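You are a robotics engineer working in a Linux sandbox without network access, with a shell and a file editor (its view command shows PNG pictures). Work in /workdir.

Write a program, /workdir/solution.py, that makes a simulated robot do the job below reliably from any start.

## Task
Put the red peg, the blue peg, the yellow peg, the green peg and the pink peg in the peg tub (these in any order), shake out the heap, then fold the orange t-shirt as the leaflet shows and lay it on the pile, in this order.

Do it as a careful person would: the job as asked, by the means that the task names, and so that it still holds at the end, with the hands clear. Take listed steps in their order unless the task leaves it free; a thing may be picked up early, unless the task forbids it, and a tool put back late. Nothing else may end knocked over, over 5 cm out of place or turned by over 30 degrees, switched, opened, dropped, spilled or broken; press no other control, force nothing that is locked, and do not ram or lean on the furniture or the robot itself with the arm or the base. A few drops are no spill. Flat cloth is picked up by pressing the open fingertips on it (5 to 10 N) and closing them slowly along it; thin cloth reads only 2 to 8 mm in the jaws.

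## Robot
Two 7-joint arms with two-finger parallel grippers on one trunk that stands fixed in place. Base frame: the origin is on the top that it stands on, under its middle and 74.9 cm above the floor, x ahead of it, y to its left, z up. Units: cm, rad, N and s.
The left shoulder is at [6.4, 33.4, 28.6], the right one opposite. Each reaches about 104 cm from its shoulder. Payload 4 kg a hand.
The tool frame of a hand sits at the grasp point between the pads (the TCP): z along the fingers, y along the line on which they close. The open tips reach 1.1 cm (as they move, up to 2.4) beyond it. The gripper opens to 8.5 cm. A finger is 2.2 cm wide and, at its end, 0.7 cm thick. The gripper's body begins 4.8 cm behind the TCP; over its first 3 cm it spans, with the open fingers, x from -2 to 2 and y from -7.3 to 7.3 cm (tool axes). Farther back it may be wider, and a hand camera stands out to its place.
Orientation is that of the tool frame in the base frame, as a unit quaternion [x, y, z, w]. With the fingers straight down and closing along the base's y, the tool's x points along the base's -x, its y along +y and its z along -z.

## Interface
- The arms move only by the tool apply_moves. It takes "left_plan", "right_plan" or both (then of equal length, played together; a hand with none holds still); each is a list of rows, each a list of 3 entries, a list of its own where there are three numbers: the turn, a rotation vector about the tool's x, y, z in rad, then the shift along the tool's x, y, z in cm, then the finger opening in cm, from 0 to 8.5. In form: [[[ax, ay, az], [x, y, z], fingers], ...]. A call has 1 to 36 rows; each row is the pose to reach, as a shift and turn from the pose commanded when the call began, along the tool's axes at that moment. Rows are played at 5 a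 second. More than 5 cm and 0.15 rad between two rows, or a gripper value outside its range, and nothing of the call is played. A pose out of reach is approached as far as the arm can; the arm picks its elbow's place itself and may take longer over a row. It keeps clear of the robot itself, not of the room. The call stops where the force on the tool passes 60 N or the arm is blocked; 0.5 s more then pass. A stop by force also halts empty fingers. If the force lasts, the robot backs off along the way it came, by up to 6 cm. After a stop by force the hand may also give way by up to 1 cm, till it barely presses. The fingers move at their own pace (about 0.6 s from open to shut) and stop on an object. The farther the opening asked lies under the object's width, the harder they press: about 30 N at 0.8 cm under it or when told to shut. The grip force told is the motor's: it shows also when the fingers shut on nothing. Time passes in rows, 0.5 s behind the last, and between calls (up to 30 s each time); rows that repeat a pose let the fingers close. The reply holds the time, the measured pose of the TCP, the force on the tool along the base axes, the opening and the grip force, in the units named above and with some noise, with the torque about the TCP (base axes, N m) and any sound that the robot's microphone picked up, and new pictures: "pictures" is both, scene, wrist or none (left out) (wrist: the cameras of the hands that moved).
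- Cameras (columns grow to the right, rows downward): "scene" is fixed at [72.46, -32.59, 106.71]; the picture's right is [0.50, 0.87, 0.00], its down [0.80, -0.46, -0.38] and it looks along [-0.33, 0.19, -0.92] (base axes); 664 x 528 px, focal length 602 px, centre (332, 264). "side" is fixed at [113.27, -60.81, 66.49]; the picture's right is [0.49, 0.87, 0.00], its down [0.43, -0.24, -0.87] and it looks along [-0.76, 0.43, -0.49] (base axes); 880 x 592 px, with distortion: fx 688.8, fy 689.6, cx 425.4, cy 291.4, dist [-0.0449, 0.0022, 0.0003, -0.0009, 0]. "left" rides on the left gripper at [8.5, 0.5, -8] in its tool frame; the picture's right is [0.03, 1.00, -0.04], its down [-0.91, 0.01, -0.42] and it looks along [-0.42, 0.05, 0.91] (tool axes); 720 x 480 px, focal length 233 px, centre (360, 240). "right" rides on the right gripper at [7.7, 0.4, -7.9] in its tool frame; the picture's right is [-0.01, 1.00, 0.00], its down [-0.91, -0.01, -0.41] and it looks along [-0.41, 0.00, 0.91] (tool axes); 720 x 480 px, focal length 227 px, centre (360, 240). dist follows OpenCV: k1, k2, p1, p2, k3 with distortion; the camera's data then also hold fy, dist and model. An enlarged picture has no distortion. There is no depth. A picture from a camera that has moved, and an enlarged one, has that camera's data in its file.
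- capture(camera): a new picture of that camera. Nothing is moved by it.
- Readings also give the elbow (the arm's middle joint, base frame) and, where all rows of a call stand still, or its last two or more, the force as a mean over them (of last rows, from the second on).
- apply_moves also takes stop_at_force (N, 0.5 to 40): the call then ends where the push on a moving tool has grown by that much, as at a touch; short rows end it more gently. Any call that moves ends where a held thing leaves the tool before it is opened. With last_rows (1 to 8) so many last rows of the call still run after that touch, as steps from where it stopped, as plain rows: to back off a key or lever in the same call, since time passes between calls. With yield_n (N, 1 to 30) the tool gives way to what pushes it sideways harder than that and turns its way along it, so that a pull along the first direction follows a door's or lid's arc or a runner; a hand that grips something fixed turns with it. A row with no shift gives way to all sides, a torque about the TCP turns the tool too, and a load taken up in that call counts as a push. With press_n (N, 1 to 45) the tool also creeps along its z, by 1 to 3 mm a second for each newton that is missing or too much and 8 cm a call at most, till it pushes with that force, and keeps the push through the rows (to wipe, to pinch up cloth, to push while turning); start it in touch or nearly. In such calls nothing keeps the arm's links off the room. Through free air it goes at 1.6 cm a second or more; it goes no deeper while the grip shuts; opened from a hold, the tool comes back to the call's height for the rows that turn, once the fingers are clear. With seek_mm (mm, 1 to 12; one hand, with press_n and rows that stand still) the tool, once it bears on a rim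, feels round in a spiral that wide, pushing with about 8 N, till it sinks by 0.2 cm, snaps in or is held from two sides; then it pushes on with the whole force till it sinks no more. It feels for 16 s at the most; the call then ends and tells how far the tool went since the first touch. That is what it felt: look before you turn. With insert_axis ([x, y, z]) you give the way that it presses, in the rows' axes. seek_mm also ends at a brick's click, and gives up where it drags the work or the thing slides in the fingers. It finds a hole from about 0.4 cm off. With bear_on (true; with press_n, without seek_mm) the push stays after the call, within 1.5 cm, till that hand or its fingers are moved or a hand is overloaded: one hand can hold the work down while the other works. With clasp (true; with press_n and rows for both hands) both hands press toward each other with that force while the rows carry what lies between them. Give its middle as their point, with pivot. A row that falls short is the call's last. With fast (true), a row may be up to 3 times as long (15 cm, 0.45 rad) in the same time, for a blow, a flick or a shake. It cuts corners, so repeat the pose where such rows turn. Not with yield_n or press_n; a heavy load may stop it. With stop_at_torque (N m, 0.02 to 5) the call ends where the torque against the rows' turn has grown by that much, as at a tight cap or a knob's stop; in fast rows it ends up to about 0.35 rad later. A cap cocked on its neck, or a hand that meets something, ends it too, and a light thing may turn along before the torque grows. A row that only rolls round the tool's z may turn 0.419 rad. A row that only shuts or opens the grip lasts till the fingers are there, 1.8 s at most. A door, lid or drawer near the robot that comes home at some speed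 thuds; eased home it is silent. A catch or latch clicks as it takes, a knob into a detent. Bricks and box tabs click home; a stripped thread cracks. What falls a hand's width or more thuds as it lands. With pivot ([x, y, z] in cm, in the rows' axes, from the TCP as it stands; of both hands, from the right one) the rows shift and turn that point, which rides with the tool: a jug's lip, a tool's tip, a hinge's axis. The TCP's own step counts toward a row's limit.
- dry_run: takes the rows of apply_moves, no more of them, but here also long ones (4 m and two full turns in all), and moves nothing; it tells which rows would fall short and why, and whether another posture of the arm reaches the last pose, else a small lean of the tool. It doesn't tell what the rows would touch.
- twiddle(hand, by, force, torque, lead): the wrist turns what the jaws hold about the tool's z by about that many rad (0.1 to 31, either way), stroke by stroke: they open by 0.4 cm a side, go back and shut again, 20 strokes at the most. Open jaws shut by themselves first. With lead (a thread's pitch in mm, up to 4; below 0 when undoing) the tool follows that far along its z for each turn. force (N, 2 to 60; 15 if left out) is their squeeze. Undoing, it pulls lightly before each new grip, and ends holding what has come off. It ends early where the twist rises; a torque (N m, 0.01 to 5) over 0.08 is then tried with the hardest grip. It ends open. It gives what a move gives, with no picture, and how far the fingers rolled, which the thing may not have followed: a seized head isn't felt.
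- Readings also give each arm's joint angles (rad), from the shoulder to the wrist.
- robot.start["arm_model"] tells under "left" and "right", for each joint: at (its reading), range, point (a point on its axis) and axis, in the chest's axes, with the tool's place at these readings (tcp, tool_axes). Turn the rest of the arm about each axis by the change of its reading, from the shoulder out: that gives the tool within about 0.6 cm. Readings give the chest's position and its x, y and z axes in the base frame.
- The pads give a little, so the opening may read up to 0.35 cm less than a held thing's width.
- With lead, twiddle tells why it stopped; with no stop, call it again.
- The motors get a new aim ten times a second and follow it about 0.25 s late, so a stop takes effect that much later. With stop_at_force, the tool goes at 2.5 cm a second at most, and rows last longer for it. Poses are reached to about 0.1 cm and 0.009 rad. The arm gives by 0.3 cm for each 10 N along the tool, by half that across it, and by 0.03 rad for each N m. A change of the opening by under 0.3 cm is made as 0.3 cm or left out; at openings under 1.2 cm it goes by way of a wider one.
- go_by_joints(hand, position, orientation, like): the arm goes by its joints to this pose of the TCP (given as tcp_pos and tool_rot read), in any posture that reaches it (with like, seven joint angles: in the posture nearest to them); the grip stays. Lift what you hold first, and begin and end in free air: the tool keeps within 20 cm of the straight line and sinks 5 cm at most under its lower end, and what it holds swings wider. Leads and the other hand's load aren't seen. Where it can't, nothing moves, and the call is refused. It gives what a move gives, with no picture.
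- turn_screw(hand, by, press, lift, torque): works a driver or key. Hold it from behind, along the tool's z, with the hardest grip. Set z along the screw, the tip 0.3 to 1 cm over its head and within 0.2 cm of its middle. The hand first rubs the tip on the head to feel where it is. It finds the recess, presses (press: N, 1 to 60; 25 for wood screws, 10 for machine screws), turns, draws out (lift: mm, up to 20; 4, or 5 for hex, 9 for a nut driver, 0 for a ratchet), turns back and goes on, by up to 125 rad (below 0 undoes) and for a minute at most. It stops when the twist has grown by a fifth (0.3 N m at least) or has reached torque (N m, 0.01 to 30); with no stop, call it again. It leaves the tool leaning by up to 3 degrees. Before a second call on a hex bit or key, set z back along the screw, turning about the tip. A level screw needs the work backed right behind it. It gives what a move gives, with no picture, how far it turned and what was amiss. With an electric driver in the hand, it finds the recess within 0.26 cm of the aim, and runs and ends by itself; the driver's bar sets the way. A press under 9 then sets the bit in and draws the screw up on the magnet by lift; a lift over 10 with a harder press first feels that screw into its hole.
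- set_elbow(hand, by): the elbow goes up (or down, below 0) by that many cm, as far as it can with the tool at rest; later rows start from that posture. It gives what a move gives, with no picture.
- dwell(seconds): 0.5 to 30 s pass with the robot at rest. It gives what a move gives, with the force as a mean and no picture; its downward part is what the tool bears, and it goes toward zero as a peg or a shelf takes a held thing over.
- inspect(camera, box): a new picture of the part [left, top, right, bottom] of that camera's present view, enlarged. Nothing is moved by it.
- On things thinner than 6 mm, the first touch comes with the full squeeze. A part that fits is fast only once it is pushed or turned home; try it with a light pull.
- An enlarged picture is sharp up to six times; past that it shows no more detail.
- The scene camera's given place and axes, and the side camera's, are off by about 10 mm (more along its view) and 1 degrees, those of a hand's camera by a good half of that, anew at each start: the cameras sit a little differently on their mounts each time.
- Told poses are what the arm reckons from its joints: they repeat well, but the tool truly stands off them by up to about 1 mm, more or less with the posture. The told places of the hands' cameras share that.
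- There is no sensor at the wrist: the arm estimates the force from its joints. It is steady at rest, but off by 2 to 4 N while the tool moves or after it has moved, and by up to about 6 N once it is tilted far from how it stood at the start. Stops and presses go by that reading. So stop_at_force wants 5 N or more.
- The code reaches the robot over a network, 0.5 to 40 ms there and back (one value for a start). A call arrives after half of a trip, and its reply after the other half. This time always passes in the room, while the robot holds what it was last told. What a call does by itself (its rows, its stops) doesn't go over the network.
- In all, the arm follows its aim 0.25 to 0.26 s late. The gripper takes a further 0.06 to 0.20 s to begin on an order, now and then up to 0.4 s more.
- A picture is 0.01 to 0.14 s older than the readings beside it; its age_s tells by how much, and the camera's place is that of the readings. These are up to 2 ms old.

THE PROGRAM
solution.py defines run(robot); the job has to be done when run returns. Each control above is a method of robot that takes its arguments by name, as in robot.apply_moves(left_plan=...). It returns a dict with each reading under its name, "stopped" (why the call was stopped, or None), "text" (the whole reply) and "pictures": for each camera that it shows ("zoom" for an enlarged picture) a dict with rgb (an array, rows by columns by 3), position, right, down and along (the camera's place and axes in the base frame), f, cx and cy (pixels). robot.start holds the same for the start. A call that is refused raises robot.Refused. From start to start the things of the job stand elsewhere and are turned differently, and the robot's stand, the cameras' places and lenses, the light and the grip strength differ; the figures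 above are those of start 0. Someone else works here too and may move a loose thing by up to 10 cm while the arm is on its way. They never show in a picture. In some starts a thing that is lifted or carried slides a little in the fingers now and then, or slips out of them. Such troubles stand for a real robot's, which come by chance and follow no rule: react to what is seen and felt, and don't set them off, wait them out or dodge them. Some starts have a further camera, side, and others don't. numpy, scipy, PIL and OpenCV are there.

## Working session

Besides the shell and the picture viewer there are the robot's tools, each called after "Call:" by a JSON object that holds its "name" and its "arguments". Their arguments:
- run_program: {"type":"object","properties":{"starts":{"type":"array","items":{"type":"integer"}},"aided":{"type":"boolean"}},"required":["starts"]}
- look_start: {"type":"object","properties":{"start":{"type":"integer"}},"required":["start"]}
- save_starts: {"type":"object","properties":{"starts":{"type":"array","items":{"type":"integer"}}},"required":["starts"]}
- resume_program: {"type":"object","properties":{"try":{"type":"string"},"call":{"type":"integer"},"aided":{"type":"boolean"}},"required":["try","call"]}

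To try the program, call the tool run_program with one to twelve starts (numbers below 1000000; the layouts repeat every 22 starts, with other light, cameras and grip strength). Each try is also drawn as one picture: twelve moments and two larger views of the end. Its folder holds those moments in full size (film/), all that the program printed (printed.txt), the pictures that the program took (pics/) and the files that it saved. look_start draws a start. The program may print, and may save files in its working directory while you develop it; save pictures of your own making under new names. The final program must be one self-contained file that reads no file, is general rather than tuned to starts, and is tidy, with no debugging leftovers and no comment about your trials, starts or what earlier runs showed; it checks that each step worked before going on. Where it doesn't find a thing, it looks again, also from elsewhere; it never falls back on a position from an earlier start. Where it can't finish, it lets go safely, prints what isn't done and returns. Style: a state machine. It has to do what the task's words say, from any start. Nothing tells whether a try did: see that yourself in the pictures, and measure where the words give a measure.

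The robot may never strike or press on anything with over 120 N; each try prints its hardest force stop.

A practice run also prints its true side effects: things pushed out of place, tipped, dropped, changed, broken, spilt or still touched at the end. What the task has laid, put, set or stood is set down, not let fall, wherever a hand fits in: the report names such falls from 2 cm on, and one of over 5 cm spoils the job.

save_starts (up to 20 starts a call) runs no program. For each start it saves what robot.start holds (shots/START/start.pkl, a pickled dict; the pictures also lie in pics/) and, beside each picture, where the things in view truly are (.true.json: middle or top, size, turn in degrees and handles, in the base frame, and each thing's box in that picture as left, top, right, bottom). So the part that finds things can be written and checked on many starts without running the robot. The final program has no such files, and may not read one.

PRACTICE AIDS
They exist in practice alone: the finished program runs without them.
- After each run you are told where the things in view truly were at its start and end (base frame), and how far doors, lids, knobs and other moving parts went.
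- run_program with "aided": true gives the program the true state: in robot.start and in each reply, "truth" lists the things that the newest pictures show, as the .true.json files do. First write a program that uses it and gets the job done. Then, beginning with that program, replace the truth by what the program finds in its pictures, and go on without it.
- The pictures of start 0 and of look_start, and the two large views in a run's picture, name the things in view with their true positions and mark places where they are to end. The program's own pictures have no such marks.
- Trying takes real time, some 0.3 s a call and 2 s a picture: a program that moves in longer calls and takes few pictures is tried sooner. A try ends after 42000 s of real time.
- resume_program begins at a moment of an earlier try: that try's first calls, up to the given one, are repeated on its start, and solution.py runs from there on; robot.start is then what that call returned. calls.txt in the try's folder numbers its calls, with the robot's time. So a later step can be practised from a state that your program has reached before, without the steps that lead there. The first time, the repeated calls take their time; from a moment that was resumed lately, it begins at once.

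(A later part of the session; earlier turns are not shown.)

```bash
cd /workdir && cat dev/src/00_head.py dev/src/10_arms.py dev/src/20_view.py dev/src/22_eyes.py
```

```text
"""Put the pegs in their tub, shake out the orange t-shirt, fold it and lay it on the pile.

Lengths are in cm and angles in rad, in the robot's base frame. Job, at the end of the
file, is the state machine; Arms plans and plays its moves; Room and Shirt hold what the
pictures show.
"""
import itertools
import math
from contextlib import contextmanager
from dataclasses import dataclass, replace
from functools import partial

import cv2
import numpy as np
from scipy import ndimage
from scipy.optimize import least_squares
from scipy.spatial import cKDTree
from scipy.spatial.transform import Rotation

HANDS = ("left", "right")
SIDE = {"left": 1, "right": -1}
OTHER = {"left": "right", "right": "left"}
UP = np.array([0.0, 0.0, 1.0])
deg = math.radians


class Trouble(Exception):
    """A step did not go as planned."""


def norm(v):
    return np.linalg.norm(v, axis=-1)


def unit(v):
    v = np.asarray(v, float)
    return v / np.maximum(norm(v), 1e-9)[..., None]


def along(angle):
    return np.stack([np.cos(angle), np.sin(angle)], -1)


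def angle_of(v):
    v = np.asarray(v, float)
    return np.arctan2(v[..., 1], v[..., 0])


def across(v):
    """The level direction a quarter turn to the left of v."""
    v = np.asarray(v, float)
    return np.stack([-v[..., 1], v[..., 0]], -1)


def wrap(angle, period=2 * math.pi):
    return (angle + period / 2) % period - period / 2


def over(value, limit=0.0):
    return np.maximum(value - limit, 0.0)


def xyz(xy, z):
    xy = np.asarray(xy, float)[..., :2]
    return np.concatenate([xy, np.broadcast_to(z, xy.shape[:-1])[..., None]], -1)


@dataclass
class Frame:
    """A place on the table with a direction; local points are (ahead, to the left)."""
    origin: np.ndarray
    angle: float

    @property
    def ahead(self):
        return along(self.angle)

    @property
    def left(self):
        return across(self.ahead)

    def world(self, local):
        return self.origin + np.asarray(local, float) @ np.array([self.ahead, self.left])

    def local(self, world):
        return (np.asarray(world, float) - self.origin) @ np.array([self.ahead, self.left]).T

    def near(self, other, distance=1.5, turn=deg(5)):
        return norm(self.origin - other.origin) < distance and abs(wrap(self.angle - other.angle)) < turn

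    def corners(self, size):
        return self.world(np.array([[1, 1], [1, -1], [-1, -1], [-1, 1]]) * np.asarray(size) / 2)


# ---------------------------------------------------------------- the arms

SHOULDER = {hand: np.array([6.0, 33.0 * SIDE[hand], 28.6]) for hand in HANDS}
REST = {hand: np.array([42.0, 44.0 * SIDE[hand], 36.0]) for hand in HANDS}
UPPER_ARM, FOREARM, WRIST_TO_TCP = 42.1, 31.4, 31.0
UNDOABLE = 30.0

# The longest step and turn of a row; the last of these needs fast rows.
GENTLE, STEADY, BRISK = (2.5, 0.12), (4.2, 0.13), (9.0, 0.3)

# How far each ball of the hand and of the arm may stand off its place, as the arm picks its elbow's place itself.
SWAY = np.array([0, 0, 0, 0.5, 1.0] + [0] * 8 + [1.5, 2.5, 3.2, 3.5, 3.2, 2.5, 1.5])


def hand_balls(grip):
    """Balls (x, y, z, radius) that enclose the hand, in its tool frame; the first five lie on its axis."""
    finger, knuckle = grip / 2 + 0.4, 3.0 + grip / 4
    return np.array([(0, 0, -3, 1.5), (0, 0, -11, 4.5), (0, 0, -17, 4.2), (0, 0, -24, 4.5), (0, 0, -31, 5.2),
                     (0, finger, -1, 1.0), (0, -finger, -1, 1.0), (0, knuckle, -5.5, 2.3), (0, -knuckle, -5.5, 2.3),
                     (8.5, 0, -8.5, 2.6), (-3.9, 0, -11, 2.3), (6, 2.3, -17.5, 3), (6, -2.3, -17.5, 3)], float)


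def tip_offset(axes, grip):
    """From the TCP to the point between the fingertips that is level with their lowest edge."""
    beyond = np.sqrt(5.715 ** 2 - (np.asarray(grip) / 2 - 0.55) ** 2) - 3.27
    lower = np.abs(axes[..., 2, 1]) * (0.6 + np.asarray(grip) / 2)
    return axes[..., 2] * beyond[..., None] - axes[..., 0] * np.clip(5 * axes[..., 2:, 0], -1, 1) - lower[..., None] * UP


def tool_axes(heading, lean):
    """The camera's side faces `heading`; then the fingertips swing out from straight down by `lean`."""
    turn = Rotation.from_rotvec(xyz(-across(lean), 0.0)) * Rotation.from_rotvec(np.asarray(heading)[..., None] * UP)
    return turn.as_matrix() * [1, -1, -1]


def tool_of(poses):
    """The TCP and tool axes of poses, which are (fingertip x, y, z, heading, lean x, lean y, grip)."""
    axes = tool_axes(poses[..., 3], poses[..., 4:6])
    return poses[..., :3] - tip_offset(axes, poses[..., 6]), axes


def azimuth(hand, point):
    return angle_of(np.asarray(point)[..., :2] - SHOULDER[hand][:2])


def raised_elbow(hand, wrist):
    """The centre of the circle that the elbow can swing round, and the elbow at its highest."""
    span = np.clip(norm(wrist - SHOULDER[hand]), 12.0, UPPER_ARM + FOREARM - 0.05)[..., None]
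    line = unit(wrist - SHOULDER[hand])
    foot = (UPPER_ARM ** 2 - FOREARM ** 2 + span ** 2) / (2 * span)
    centre = SHOULDER[hand] + foot * line
    return centre, centre + np.sqrt(UPPER_ARM ** 2 - foot ** 2) * unit(UP - line * line[..., 2:])


def strain(hand, points):
    """A quick measure of how awkward places are for a hand's fingertips."""
    radius = norm(points[..., :2] - SHOULDER[hand][:2])
    upright, leaning = (np.sqrt(over(72.0 ** 2 - (points[..., 2] + 33.4 * math.cos(lean) - 28.6) ** 2))
                        + 33.4 * math.sin(lean) for lean in (deg(10), deg(60)))
    far = 2.0 * (over(radius, upright) / (leaning - upright)) ** 2 + 3.0 * over(radius, leaning - 1)
    near = (over(28.0, radius) / 8) ** 3 + (over(17.0, norm(points[..., :2])) / 4) ** 2
    return far + near + over(15.0, norm(points[..., :2] - SHOULDER[OTHER[hand]][:2]))


def pair_strain(left, right):
    """The same for both hands, with the cost of arms that come close or cross."""
    gaps = []
    for hand, own, other in (("left", left, right), ("right", right, left)):
        arm, offset = own[..., :2] - SHOULDER[hand][:2], other[..., :2] - SHOULDER[hand][:2]
        beside = -SIDE[hand] * (across(unit(arm)) * offset).sum(-1)
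        gaps.append(np.where((unit(arm) * offset).sum(-1) < norm(arm), beside, norm(offset - arm)))
    return strain("left", left) + strain("right", right) + (over(11.0, np.minimum(*gaps)) / 7) ** 2


@dataclass
class Way:
    """A point of a path for the fingertips; the planner picks how the hand is turned there."""
    at: np.ndarray
    grip: float = 0.0
    jaws: float = None          # if given, the jaws close level, along this direction
    slack: float = 0.0          # or up to this far off it
    tilt: float = deg(50)       # and the hand tilts about that line by no more than this
    cant: float = 0.0           # how far the jaws may be out of level
    pitch: float = 0.0          # the tilt about the jaws' line from which `tilt` counts
    scoop: np.ndarray = 0.0     # the lean from which `cant` counts
    lean: np.ndarray = None     # if given, the lean that would be best
    beside: tuple = None        # if given, the frame, size and height of a thing that stands close by
    turn: float = 0.0           # how far what is held has turned since the last point
    rigid: float = 0.0          # how much it matters that the hand neither twists nor pitches against what it holds
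    sees: np.ndarray = None     # if given, `at` is a place for the camera, which has to see these points


class Stances:
    """Poses of a hand, with the room they need and their cost; with `most`, only so many of the cheapest."""

    def __init__(self, hand, poses, cost, room, most=None):
        tcp, axes = tool_of(poses)
        shoulder, wrist = SHOULDER[hand], tcp - WRIST_TO_TCP * axes[..., 2]
        elbow = raised_elbow(hand, wrist)[1]
        on_hand = hand_balls(poses[:, 6].max())
        on_arm = [wrist + f * (elbow - wrist) for f in (0.25, 0.5, 0.75, 1.0)]
        on_arm += [elbow + f * (shoulder - elbow) for f in (0.2, 0.4, 0.6)]
        balls = np.concatenate([tcp[:, None] + on_hand[:, :3] @ axes.transpose(0, 2, 1), np.stack(on_arm, 1)], 1)
        self.radii = np.array([*on_hand[:, 3], 4.6, 4.6, 4.8, 6.0, 5.0, 5.0, 5.0])
        cost = cost + self._joint_cost(shoulder, elbow, wrist, axes) + 0.5 * norm(poses[:, 4:6])
        keep = cost < cost.min() + (25 if most else np.inf)
        cost, poses, balls = cost[keep], poses[keep], balls[keep]
        bulky = self.radii > 2
        columns = np.min([np.hypot(norm(balls[:, :13, :2] - s[:2]), over(balls[:, :13, 2], 33.0)) - 2.5 * (s is not shoulder)
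                          for s in SHOULDER.values()], 0) - np.where(balls[:, :13, 2] > 20, 6.0, 4.6)
        spare = room.distance(balls) - self.radii
        cost += 3.0 * over(1.5, spare)[:, bulky].sum(1) + 0.3 * over(4.0, spare[:, bulky].min(1))
        cost += 1.2 * over(5.5, spare[:, 13:].min(1))
        cost += 6.0 * over(self.radii + 0.5, balls[..., 2] - room.table)[:, bulky].sum(1)
        cost += 3.0 * over(self.radii[:13] + 1.5, columns).sum(1)
        keep = np.argsort(cost)[:most] if most else slice(None)
        self.poses, self.cost, self.balls = poses[keep], cost[keep], balls[keep]

    @staticmethod
    def _joint_cost(shoulder, elbow, wrist, axes):
        span, forearm = norm(wrist - shoulder), unit(wrist - elbow)
        outward = unit(xyz(wrist - shoulder, 0.0))
        pitch = np.arcsin((unit(elbow - shoulder) * outward).sum(-1))
        hinge = np.cross(forearm, axes[..., 2])
        bend = np.arccos(np.clip((forearm * axes[..., 2]).sum(-1), -1, 1))
        droop = np.arcsin(np.clip((hinge * np.cross(UP, outward)).sum(-1), -1, 1))
        roll = np.arccos(np.clip(-(unit(hinge) * axes[..., 1]).sum(-1), -1, 1))
        return (12 * over(span, 72.0) + 0.05 * over(span, 62.0) + 12 * over(26.0, span) + 1.5 * over(deg(10), pitch)
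                + 40 * over(bend, deg(110)) + 12 * over(deg(18), droop) + 20 * over(roll, deg(145)) + 0.04 * roll ** 2)

    def gaps_to(self, other, choice, slim):
        """The gaps to one pose of the other arm; a slim arm has nothing standing off its axis."""
        use = np.r_[0:5, 13:20] if slim else np.arange(20)
        balls, radii = other.balls[choice, use], (other.radii + SWAY)[use]
        flat = self.balls.reshape(-1, 3)
        apart = np.sqrt(over((flat ** 2).sum(1)[:, None] + (balls ** 2).sum(1) - 2 * flat @ balls.T))
        return ((apart - radii).min(1).reshape(len(self.poses), -1) - self.radii - SWAY).min(1)

    def gaps(self, other):
        """The gaps to the other arm, pose by pose."""
        apart = norm(self.balls[:, :, None] - other.balls[:, None])
        return (apart - (self.radii + SWAY)[:, None] - other.radii - SWAY).min((1, 2))


class Arms:
    """Plans and plays the moves of both arms."""

    def __init__(self, robot, room):
        self.robot, self.room, self.now = robot, room, robot.start
        self.grip = {hand: min(8.5, self.opening(hand)) for hand in HANDS}
        self.meetings = 0
        self.pressing = {}      # the commanded axes of hands that give under a press
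        self.mount = {}
        for hand in HANDS:
            picture = robot.start["pictures"].get(hand) or robot.capture(camera=hand)["pictures"][hand]
            tcp, axes = self.tool(hand)
            self.mount[hand] = ((picture["position"] - tcp) @ axes,
                                np.array([picture["right"], picture["down"], picture["along"]]) @ axes,
                                np.array([picture["cx"], picture["cy"]]) / picture["f"])

    def tool(self, hand):
        return np.array(self.now[hand + "_tcp_pos"]), Rotation.from_quat(self.now[hand + "_tool_rot"]).as_matrix()

    def pose(self, hand):
        tcp, axes = self.tool(hand)
        tip = tcp + tip_offset(axes, self.grip[hand])
        lean = unit(axes[:2, 2]) * math.acos(min(1.0, -axes[2, 2]))
        upright = Rotation.from_rotvec(xyz(across(lean), 0.0)).apply(axes[:, 0])
        heading = azimuth(hand, tip) + wrap(angle_of(upright) - azimuth(hand, tip))
        return np.array([*tip, heading, *lean, self.grip[hand]])

    def tip(self, hand):
        return self.pose(hand)[:3]

    def opening(self, hand):
        return float(self.now[hand + "_opening"])

    def force(self, hand):
        return np.array(self.now[hand + "_wrist_force"])

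    def call(self, control, **arguments):
        try:
            reply = getattr(self.robot, control)(**arguments)
        except self.robot.Refused as refusal:
            raise Trouble(f"{control} was refused: {refusal}") from refusal
        if "left_tcp_pos" in reply:
            self.now, self.pressing = reply, {}
        return reply

    # ---- planning

    def nearness(self, gap):
        """The cost of a gap between the arms; it grows each time that they have been in each other's way."""
        return 6.0 * over(1.2, gap) + (0.25 + 0.5 * min(self.meetings, 3)) * over(4.5, gap)

    def stances(self, hand, way):
        facing = azimuth(hand, way.at)
        if way.jaws is None:
            turn, out, side = (np.radians(a).ravel() for a in np.meshgrid(
                np.arange(-150, 151, 15), (-45, -30, -15, 0, 12, 24, 36, 48, 60, 70), (-32, -14, 0, 14, 32)))
            heading = round(facing / deg(15)) * deg(15) + turn
            lean, cost = out[:, None] * along(facing) + side[:, None] * across(along(facing)), 0 * turn
        else:
            off, flip, out, side = (a.ravel() for a in np.meshgrid(
                np.linspace(-way.slack, way.slack, 1 + 2 * math.ceil(way.slack / deg(15) - 0.01)), (-1, 0, 1),
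                np.linspace(-way.tilt, way.tilt, 1 + 2 * math.ceil(way.tilt / deg(7))),
                np.linspace(-way.cant, way.cant, 1 + 2 * math.ceil(way.cant / deg(8)))))
            heading = facing + wrap(way.jaws + math.pi / 2 + off - facing, math.pi) + flip * math.pi
            lean = (way.pitch + out[:, None]) * along(heading) + side[:, None] * across(along(heading)) + way.scoop
            cost = 4 * off ** 2 + 99 * (np.abs(heading - facing) > deg(165))
            cost += out ** 2 + 20 * side ** 2 if way.lean is None else 0
        if way.lean is not None:
            cost += 2.5 * norm(lean - way.lean) ** 2
        if way.beside:
            (frame, size, top), axes, balls = way.beside, tool_axes(heading, lean), hand_balls(way.grip)
            points = way.at + balls[:, :3] @ axes.transpose(0, 2, 1) - tip_offset(axes, way.grip)[:, None]
            outside = xyz(np.abs(frame.local(points[..., :2])) - np.divide(size, 2), points[..., 2] - way.at[2] - top)
            cost += 4 * over(balls[:, 3], norm(over(outside))).sum(1)
        tips = np.tile(np.asarray(way.at, float), (len(heading), 1))
        if way.sees is not None:
            shifts = np.repeat([-24.0, -16.0, -8.0, 0.0, 10.0], len(heading))
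            heading, lean = np.tile(heading, 5), np.tile(lean, (5, 1))
            tips, cost = self._viewpoints(hand, way, way.at + shifts[:, None] * xyz(along(facing), 0.0), heading, lean)
            cost += 0.1 * np.abs(shifts)
        keep = cost < cost.min() + 12
        poses = np.column_stack([tips, heading, lean, np.full(len(tips), way.grip)])
< truncated lines 321-466 >
...l(hand)
        start = self.pressing.get(hand, start)
        tcp, axes = tool_of(path)
        turns, shifts = Rotation.from_matrix(start.T @ axes).as_rotvec(), (tcp - origin) @ start
        return [[t.tolist(), s.tolist(), float(g)] for t, s, g in zip(turns, shifts, np.clip(path[:, 6], 0, 8.5))]

    def nudge(self, shifts, grip=None, **options):
        """Shift hands from where they are, through one offset or several, without turning them."""
        poses = {}
        for hand, offsets in shifts.items():
            poses[hand] = self.pose(hand) + np.pad(np.atleast_2d(offsets).astype(float), ((0, 0), (0, 4)))
            poses[hand][:, 6] = self.grip[hand] if grip is None else grip
        return self.play(poses, **options)

    def go(self, ways, then=None, **options):
        """Go through the ways, in poses from which the ways in `then` can follow."""
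        return self.follow(*self.route(ways, then or {}), **options)

    def follow(self, poses, worst, **options):
        if worst > UNDOABLE:
            raise Trouble("the arms can't get there")
        return self.play(poses, **options)

    def travel(self, goals, clearance, then=None):
        """Take the hands over everything to their goals, at once or in turn; a hand without one goes to its rest."""
        goals = dict(goals)
        for hand in HANDS:
            if hand not in goals and norm(self.tip(hand) - REST[hand]) > 2:
                goals[hand] = Way(REST[hand], max(self.grip[hand], 3.0))
        if not goals:
            return
        count = 1 + math.ceil(max(norm((goal.at - self.tip(hand))[:2]) for hand, goal in goals.items()) / 16)
        arcs = {hand: self._arc(hand, goal, clearance, count) for hand, goal in goals.items()}
        poses, worst = self.route(arcs, then or {})
        for first in HANDS if len(goals) == 2 and worst > 3 else ():
            ahead, behind = arcs[first], arcs[OTHER[first]]
            in_turn = self.route({first: ahead + ahead[-1:] * len(behind), OTHER[first]: [None] * len(ahead) + behind}, then or {})
            if in_turn[1] < worst - 1:
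                poses, worst = in_turn
        self.follow(poses, worst, pace=BRISK)
        for hand in goals:
            self.raise_elbow(hand)
            wound = abs(self.now[hand + "_joint angles"][0] + SIDE[hand] * azimuth(hand, self.tip(hand))) > 1.7
            if wound and self.tip(hand)[2] > self.room.table + 8:
                self.unwind(hand, self.pose(hand)[:6])

    def _arc(self, hand, goal, clearance, count):
        """Ways round the shoulder to a goal, each high enough for the stretches before and after it."""
        end = goal.at if goal.sees is None else self.stances(hand, goal).poses[0, :3]
        ends = [(azimuth(hand, p), max(20.0, norm(p[:2] - SHOULDER[hand][:2])), p[2]) for p in (self.tip(hand), end)]
        fine = np.linspace(*ends, 8 * count - 7)
        track = SHOULDER[hand][:2] + along(fine[:, 0]) * fine[:, 1:2]
        return [Way(xyz(track[k], max(fine[k, 2], self.room.highest(track[max(k - 8, 0):k + 9], 5.0) + 6.0,
                                      self.room.table + clearance)), goal.grip) for k in range(0, len(fine), 8)] + [goal]

    def rise(self, height):
        """Open both hands and take them up to at least that height, and toward the middle of their reach."""
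        shifts = {}
        for hand in HANDS:
            tip = self.tip(hand)
            climb, radius = over(height, tip[2]), norm(tip[:2] - SHOULDER[hand][:2])
            back = xyz(along(azimuth(hand, tip)), 0.0) * np.clip(48 - radius, -0.8 * climb, 0.4 * climb)
            shifts[hand] = [min(climb, 5.0) * UP + 0.1 * back, climb * UP + back]
        self.nudge(shifts, grip=4.0)

    def part(self):
        """Take each hand a little up and, where there is room, away from the other arm."""
        poses = {}
        for hand in HANDS:
            outward = SIDE[hand] * across(along(azimuth(hand, self.tip(hand))))
            choices = self.pose(hand) + [[*(step * outward), 3, 0, 0, 0, 0] for step in (6, 3, 0)]
            poses[hand] = Stances(hand, choices, np.arange(3.0), self.room, 1).poses
        self.play(poses)

    def swivel(self, hand):
        """How far the elbow has drifted from its highest place."""
        tcp, axes = self.tool(hand)
        return norm(raised_elbow(hand, tcp - WRIST_TO_TCP * axes[:, 2])[1] - self.now[hand + "_elbow"])

    def raise_elbow(self, hand):
        drifted = self.swivel(hand) > 8.5
        if drifted:
            self.call("set_elbow", hand=hand, by=20)
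        return drifted

    def unwind(self, hand, pose):
        """Go by the joints to a pose high over the table, elbow up and wrist unwound."""
        tcp, axes = tool_of(np.array([*pose, self.grip[hand]]))
        self.call("go_by_joints", hand=hand, position=tcp.tolist(), orientation=Rotation.from_matrix(axes).as_quat().tolist(),
                  like=[float(-SIDE[hand] * azimuth(hand, tcp)), 0.4, 0.0, 1.5, 0.0, 1.2, 0.0])


# ---------------------------------------------------------------- pictures

class Grid:
    """Square cells on the table, indexed [ahead, left] in a frame at their middle."""

    def __init__(self, frame, size, cell):
        self.frame, self.cell = frame, cell
        self.shape = tuple(int(round(s / cell)) for s in size)
        self.middle = (np.array(self.shape) - 1) / 2
        self.xy = self.place(np.stack(np.indices(self.shape), -1))

    def place(self, index):
        return self.frame.world((np.asarray(index) - self.middle) * self.cell)

    def index(self, xy):
        return self.frame.local(np.asarray(xy)[..., :2]) / self.cell + self.middle

    def at(self, cells, xy):
        index = np.clip(np.rint(self.index(xy)), 0, np.array(self.shape) - 1).astype(int)
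        return cells[index[..., 0], index[..., 1]]

    def area(self, mask):
        return np.count_nonzero(mask) * self.cell ** 2

    def depth(self, mask):
        """How far each cell lies inside the mask; below zero outside it."""
        inner, outer = (cv2.distanceTransform(m.astype(np.uint8), cv2.DIST_L2, 5) for m in (mask, ~mask))
        return (np.minimum(inner, 1e4) - np.minimum(outer, 1e4)) * self.cell

    def opened(self, mask, radius):
        return self.depth(self.depth(mask) > radius) >= -radius

    def closed(self, mask, radius):
        return self.depth(self.depth(mask) >= -radius) > radius

    def blobs(self, mask, least):
        """The mask's connected parts of at least that area, the largest first."""
        _, labels, stats, _ = cv2.connectedComponentsWithStats(mask.astype(np.uint8), connectivity=4)
        areas = stats[1:, cv2.CC_STAT_AREA] * self.cell ** 2
        return [labels == k + 1 for k in np.argsort(-areas) if areas[k] >= least]

    def convex(self, mask):
        hull = cv2.convexHull(cv2.findNonZero(mask.astype(np.uint8)))
        return cv2.fillConvexPoly(np.zeros(self.shape, np.uint8), hull, 1) > 0

    def box(self, frame, size):
        return (np.abs(frame.local(self.xy)) <= np.asarray(size) / 2).all(-1)

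    def rectangle(self, mask):
        """The tightest rectangle round the mask: a frame along its longer side, and its size."""
        a, b, c, _ = self.place(cv2.boxPoints(cv2.minAreaRect(np.argwhere(mask).astype(np.float32))))
        long, short = sorted((b - a, c - b), key=norm, reverse=True)
        return Frame((a + c) / 2, float(angle_of(long))), np.array([norm(long), norm(short)]) + self.cell


class View:
    """One picture. Its tones are log(red/green), log(blue/green) and log(green), less the table's."""

    def __init__(self, picture, hand):
        self.hand = hand
        self.rgb = np.ascontiguousarray(picture["rgb"], np.uint8)
        self.position = np.asarray(picture["position"], float)
        self.axes = np.array([picture["right"], picture["down"], picture["along"]], float)
        self.told = self.position, self.axes
        self.focal = float(picture["f"])
        self.centre = np.array([picture["cx"], picture["cy"]]) - 0.5
        red, green, blue = cv2.split(cv2.log(cv2.GaussianBlur(self.rgb.astype(np.float32), (0, 0), 0.7) + 4))
        self.tones = cv2.merge([red - green, blue - green, green])
        self.tint = np.zeros(3, np.float32)

    def balanced(self, guess):
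        """Take the table's tones, which are about the given ones, as the zero of the tones."""
        tones = self.tones[::5, ::5].reshape(-1, 3) + self.tint
        tones = tones[(norm(tones[:, :2] - guess[:2]) < 0.04) & (tones[:, 2] > 4.1)]
        tint = np.float32(np.median(tones, 0) if len(tones) > 300 else guess)
        self.tones, self.tint = self.tones + (self.tint - tint), tint
        return self

    def balanced_like(self, other, corners):
        """Balance a picture that has a colour cast of its own by another view of the same four-sided patch."""
        patch = np.linspace(np.linspace(*corners[:2], 30), np.linspace(*corners[:1:-1], 30), 30)
        return self.balanced(np.nanmedian(self.sample(patch) - other.sample(patch), (0, 1)))

    def corrected(self, errors):
        """Apply this camera's shift (cm) and turn (degrees) from where it is told to be."""
        error, (position, axes) = errors[HANDS.index(self.hand)], self.told
        self.position = position + error[:3] @ axes
        self.axes = Rotation.from_rotvec(np.radians(error[3:])).as_matrix() @ axes
        return self

    def marks(self):
        """Rays, in the camera's axes, to spots that can be told apart, and their descriptions."""
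        sift = cv2.SIFT_create(1200, contrastThreshold=0.015)
        spots, looks = sift.detectAndCompute(cv2.cvtColor(self.rgb, cv2.COLOR_RGB2GRAY), None)
        return unit(xyz((np.reshape([spot.pt for spot in spots], (-1, 2)) - 0.25 - self.centre) / self.focal, 1.0)), looks

    def pixels(self, points):
        seen = (points - self.position) @ self.axes.T
        flat = seen[..., :2] / np.maximum(seen[..., 2:], 0.5)
        return np.clip(flat * self.focal + self.centre, -9, 9999).astype(np.float32)

    def sample(self, points):
        """The tones at a sheet of points; not a number where they are out of the picture."""
        return cv2.remap(self.tones, self.pixels(points), None, cv2.INTER_LINEAR,
                         borderMode=cv2.BORDER_CONSTANT, borderValue=(np.nan,) * 3)


WHITE = np.array([0.13, 0.06])


def is_table(tones):
    return (np.hypot(tones[..., 0], 0.7 * tones[..., 1]) < 0.06) & (np.abs(tones[..., 2] + 0.25) < 0.6)


def is_pale(tones):
    return (np.hypot(tones[..., 0] - WHITE[0], 0.7 * (tones[..., 1] - WHITE[1])) < 0.11) & ~is_table(tones)


def is_lit(tones):
    return tones[..., 2] > -0.8


def hue_and_strength(tones):
    colour = tones[..., :2] - WHITE
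    return np.degrees(angle_of(colour)), norm(colour)


def redness(tones):
    """How much redder than the table an orange colour is; zero for other colours."""
    hue, _ = hue_and_strength(tones)
    return np.where((hue > -62) & (hue < 15) & (tones[..., 2] > -2.2), tones[..., 0], 0.0)


def orange_cells(grid, red):
    """The cells that are about as red as the reddest broad patch, which wood never is."""
    ranked, least = np.sort(red[grid.opened(red > 0.35, 1.2)]), round(80 / grid.cell ** 2)
    return red > (0.62 * ranked[-least] if len(ranked) >= least else np.inf)


class Eyes:
    """The hand cameras, with what their own pictures tell of how they sit on their brackets."""

    def __init__(self, arms):
        self.arms = arms
        self.tint = dict.fromkeys(HANDS, np.zeros(3))
        self.error = np.zeros((2, 6))

    def take(self, hand):
        picture = self.arms.call("capture", camera=hand)["pictures"][hand]
        return View(picture, hand).balanced(self.tint[hand]).corrected(self.error)

    def enlarge(self, view, points):
        """A sharper picture of the part of a view that shows the four points."""
        pixels, size = view.pixels(points), view.rgb.shape[1::-1]
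        low, high = np.clip(pixels.min(0) - 8, 0, size), np.clip(pixels.max(0) + 8, 0, size)
        reply = self.arms.call("inspect", camera=view.hand, box=[int(v) for v in (*low, *high)])
        return View(reply["pictures"]["zoom"], view.hand).corrected(self.error).balanced_like(view, points)

    def balance(self, views):
        """Find the table's colour for each camera: the greenest of those that cover much of the space before the robot."""
        space, edges = xyz(np.stack(np.mgrid[0:100, -45:50], -1), 0.0), np.arange(-0.6, 0.3, 0.01)
        for hand in HANDS:
            tones = np.concatenate([view.sample(space).reshape(-1, 3) + view.tint for view in views if view.hand == hand])
            tones = tones[(tones[:, 2] > 4.1) & (tones[:, 2] < math.log(256))]
            counts = ndimage.gaussian_filter(np.histogram2d(tones[:, 0], tones[:, 1], [edges, edges])[0], 1.5)
            peaks = np.argwhere((counts == ndimage.maximum_filter(counts, 7)) & (counts >= 0.3 * counts.max()))
            self.tint[hand] = np.array([*edges[peaks[0]] + 0.005, 5.2])
        for view in views:
            view.balanced(self.tint[view.hand])

    def calibrate(self, views):
        """Shift and turn each camera on its bracket till the rays to marks seen in two views meet."""
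        marks = [view.marks() for view in views]
        pairs = [(i, j, *marks[i][0][best.queryIdx], *marks[j][0][best.trainIdx])
                 for i, j in itertools.combinations(range(len(views)), 2) if min(len(marks[i][0]), len(marks[j][0])) > 2
                 for best, second in cv2.BFMatcher().knnMatch(marks[i][1], marks[j][1], k=2)
                 if best.distance < 0.8 * second.distance]

        def misses(error, pairs):
            for view in views:
                view.corrected(error.reshape(2, 6))
            places, axes = np.array([v.position for v in views]), np.array([v.axes for v in views])
            i, j = pairs[:, :2].astype(int).T
            a, b = np.einsum("ni,nij->nj", pairs[:, 2:5], axes[i]), np.einsum("ni,nij->nj", pairs[:, 5:], axes[j])
            base, normal = places[j] - places[i], np.cross(a, b)
            depths = np.stack([(np.cross(base, ray) * normal).sum(1) for ray in (b, a)], 1) / (norm(normal)[:, None] ** 2 + 1e-9)
            sound = (depths.min(1) > 18) & (depths.max(1) < 250) & (norm(normal) > 0.1)
            return views[0].focal * (base * unit(normal)).sum(1) / (norm(depths) + 1e-9), sound

        def residuals(error, scale):
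            miss = misses(error, pairs)[0]
            return np.r_[np.sign(miss) * np.sqrt(np.log1p((miss / scale) ** 2)), error / 0.6]

        pairs = np.reshape(pairs, (-1, 8))
        miss, sound = misses(self.error, pairs)
        pairs = pairs[sound & (np.abs(miss) < 12)]
        for scale in (3.0, 1.0, 0.4) if len(pairs) > 60 else ():
            self.error = least_squares(residuals, self.error.ravel(), args=(scale,)).x.reshape(2, 6)
        for view in views:
            view.corrected(self.error)
```

```bash
cd /workdir && cat tools/rep.sh; W=190 tools/rep.sh 35 '!!|REFUSED|^[a-z_]+: |^Not|END|Error|^   M c[0-9]+ (check)' | grep -v TOUCH
```

```text
#!/bin/sh
# compact report of a run: tools/rep.sh RUN [pattern]
for d in $(ls -d /workdir/runs/$(printf %03d $1)_start* | sort -V); do echo "## ${d##*start}"; grep -E "${2:-!!|REFUSED|^[a-z_]+: |^Not|END|Error|^   M |plan worst (1[5-9]|[2-9][0-9])}" $d/log.txt | grep -v TOUCH | sed -E 's/\[[0-9]+s\] t=[0-9.]+ //; s/^ +//; s/ qL.*//' | cut -c1-${W:-230}; done
## 61
Not done: put the pegs in the tub; shake out the heap; fold the t-shirt; lay it neatly on the pile
END t=63.6 real=63 cpu=6
## 66
M c209 check_packet length=21.7 width=18 out=0.24 fill=0.953 at [58.0, -19.0] 289 open 0.26
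M c237 check_pile collar=0.357 length=22.7 width=19.1 dv=-0.0659 du=-0.605 turn=-5.24 edges=1.7 out=0.877 fill=0.927 at [58.0, -19.0] 288 open 0.28
END t=475.1 real=2518 cpu=37
## 67
M c285 check_packet length=22.7 width=18 out=0.498 fill=0.932 at [26.0, 16.0] 97 open 0.26
M c312 check_pile collar=0.144 length=23.2 width=18.5 dv=-0.727 du=-0.627 turn=0.405 edges=0.959 out=0.375 fill=0.932 at [26.0, 16.0] 97 open 0.28
END t=684.2 real=3431 cpu=62
## 68
M c224 check_packet length=22.3 width=18.5 out=0.283 fill=0.928 at [47.0, -24.0] 263 open 0.26
M c249 check_pile collar=0.32 length=23.3 width=19.3 dv=-0.399 du=0.269 turn=1.34 edges=0.838 out=0.482 fill=0.921 at [47.0, -24.0] 263 open 0.29
END t=498.6 real=2645 cpu=43
## 69
M c218 check_packet length=22.2 width=19.8 out=0.982 fill=0.936 at [52.0, -23.0] 215 open 0.28
M c245 check_pile collar=0.082 length=23.1 width=20.5 dv=-0.806 du=-1.41 turn=-3.59 edges=2.89 out=0.751 fill=0.912 at [51.0, -23.0] 215 open 0.31
M c254 check_packet length=19.7 width=18.5 out=2.76 fill=0.98 at [50.0, -26.0] 231 open 0.24
if _S["t"] > 820: raise RuntimeError("CAP")
RuntimeError: CAP
END t=821.5 real=4406 cpu=59
## 70
M c243 check_packet length=21.7 width=18.6 out=0.398 fill=0.945 at [45.0, -18.0] 210 open 0.27
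M c270 check_pile collar=0.976 length=23 width=19.2 dv=-0.307 du=-1.12 turn=-3.94 edges=2.03 out=0.456 fill=0.949 at [45.0, -18.0] 210 open 0.29
END t=550.5 real=2862 cpu=41
## 71
M c218 check_packet length=22.6 width=18.5 out=0.811 fill=0.93 at [54.0, -24.0] 272 open 0.26
M c246 check_pile collar=1.01 length=23.3 width=19.9 dv=-0.95 du=0.464 turn=7.33 edges=2.36 out=1.56 fill=0.914 at [54.0, -24.0] 272 open 0.3
M c255 check_packet length=22 width=15.9 out=1.31 fill=0.899 at [55.0, -26.0] 312 open 0.21
M c403 check_packet length=22.3 width=18.9 out=0.785 fill=0.947 at [52.0, -26.0] 282 open 0.27
if _S["t"] > 820: raise RuntimeError("CAP")
RuntimeError: CAP
END t=824.2 real=4140 cpu=66
## 72
M c218 check_packet length=21.9 width=18.3 out=0.601 fill=0.94 at [41.0, -19.0] 312 open 0.26
M c245 check_pile collar=1.92 length=22.9 width=20.2 dv=-0.885 du=-2.31 turn=-5.65 edges=4.05 out=0.492 fill=0.928 at [41.0, -18.0] 312 open 0.3
M c254 check_packet length=21.1 width=14.4 out=1.51 fill=0.923 at [40.0, -19.0] 350 open 0.19
M c354 check_packet length=22.3 width=20.1 out=0.245 fill=0.937 at [27.0, -20.0] 239 open 0.29
M c383 check_pile collar=0.419 length=23.6 width=19.5 dv=-0.623 du=0.434 turn=-2.75 edges=1.45 out=0.994 fill=0.924 at [27.0, -20.0] 239 open 0.3
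END t=816.3 real=4164 cpu=72
## 80
M c213 check_packet length=21.8 width=18.6 out=0.605 fill=0.943 at [27.0, 8.0] 74 open 0.26
M c244 check_pile collar=1.03 length=21.8 width=18.3 dv=-1.53 du=1.1 turn=3.07 edges=2.58 out=0.503 fill=0.95 at [27.0, 8.0] 74 open 0.26
M c256 check_packet length=21.8 width=13.9 out=1.46 fill=0.904 at [27.0, 10.0] 97 open 0.17
c383 apply_m14 L[14.1,-19.4,10.6] h-183 l[-14,-1] o3.69 F[2,1,1] sw33 R[24.3,-25.2,9.4] h-16 l[-19,7] o3.8 F[-2,-1,2] sw10 !! left hand out of reach: row 12 (row 12: the arm would meet the o
M c398 check_packet length=22.9 width=17.4 out=0.828 fill=0.92 at [28.0, 5.0] 70 open 0.26
if _S["t"] > 820: raise RuntimeError("CAP")
RuntimeError: CAP
END t=823.5 real=4040 cpu=74
## 85
M c254 check_packet length=22 width=18.2 out=0.362 fill=0.951 at [33.0, 9.0] 70 open 0.27
M c282 check_pile collar=0.395 length=23.4 width=18.2 dv=-0.235 du=0.339 turn=2.45 edges=1.21 out=0.495 fill=0.937 at [33.0, 9.0] 69 open 0.28
END t=570.5 real=2793 cpu=52
## 86
M c238 check_packet length=21.5 width=17.3 out=0.734 fill=0.948 at [28.0, 11.0] 83 open 0.23
M c266 check_pile collar=1.19 length=22.5 width=17 dv=-1.06 du=-0.532 turn=-1.5 edges=1.79 out=0.341 fill=0.949 at [28.0, 11.0] 83 open 0.25
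END t=627.8 real=2921 cpu=60
## 87
c88 apply_m6 R[56.2,-47.2,9.9] h21 l[-0,-0] o0.69 F[-0,2,-0] sw1 !! stopped in row 3 (right hand): the held thing left the tool
stow_peg: the peg left the fingers
M c240 check_packet length=22 width=17 out=0.688 fill=0.947 at [63.0, -5.0] 350 open 0.24
M c267 check_pile collar=0.637 length=21.6 width=16.8 dv=-1.76 du=0.495 turn=2.11 edges=2.72 out=0.332 fill=0.942 at [63.0, -6.0] 349 open 0.24
M c276 check_packet length=20 width=14.7 out=1.38 fill=0.911 at [66.0, -8.0] 331 open 0.17
M c410 check_packet length=22.7 width=17.5 out=0.599 fill=0.933 at [63.0, -6.0] 358 open 0.25
M c438 check_pile collar=0.609 length=23.3 width=18.2 dv=-0.725 du=0.264 turn=2.7 edges=1.35 out=0.297 fill=0.941 at [63.0, -6.0] 358 open 0.28
if _S["t"] > 820: raise RuntimeError("CAP")
RuntimeError: CAP
END t=820.7 real=4153 cpu=72
```

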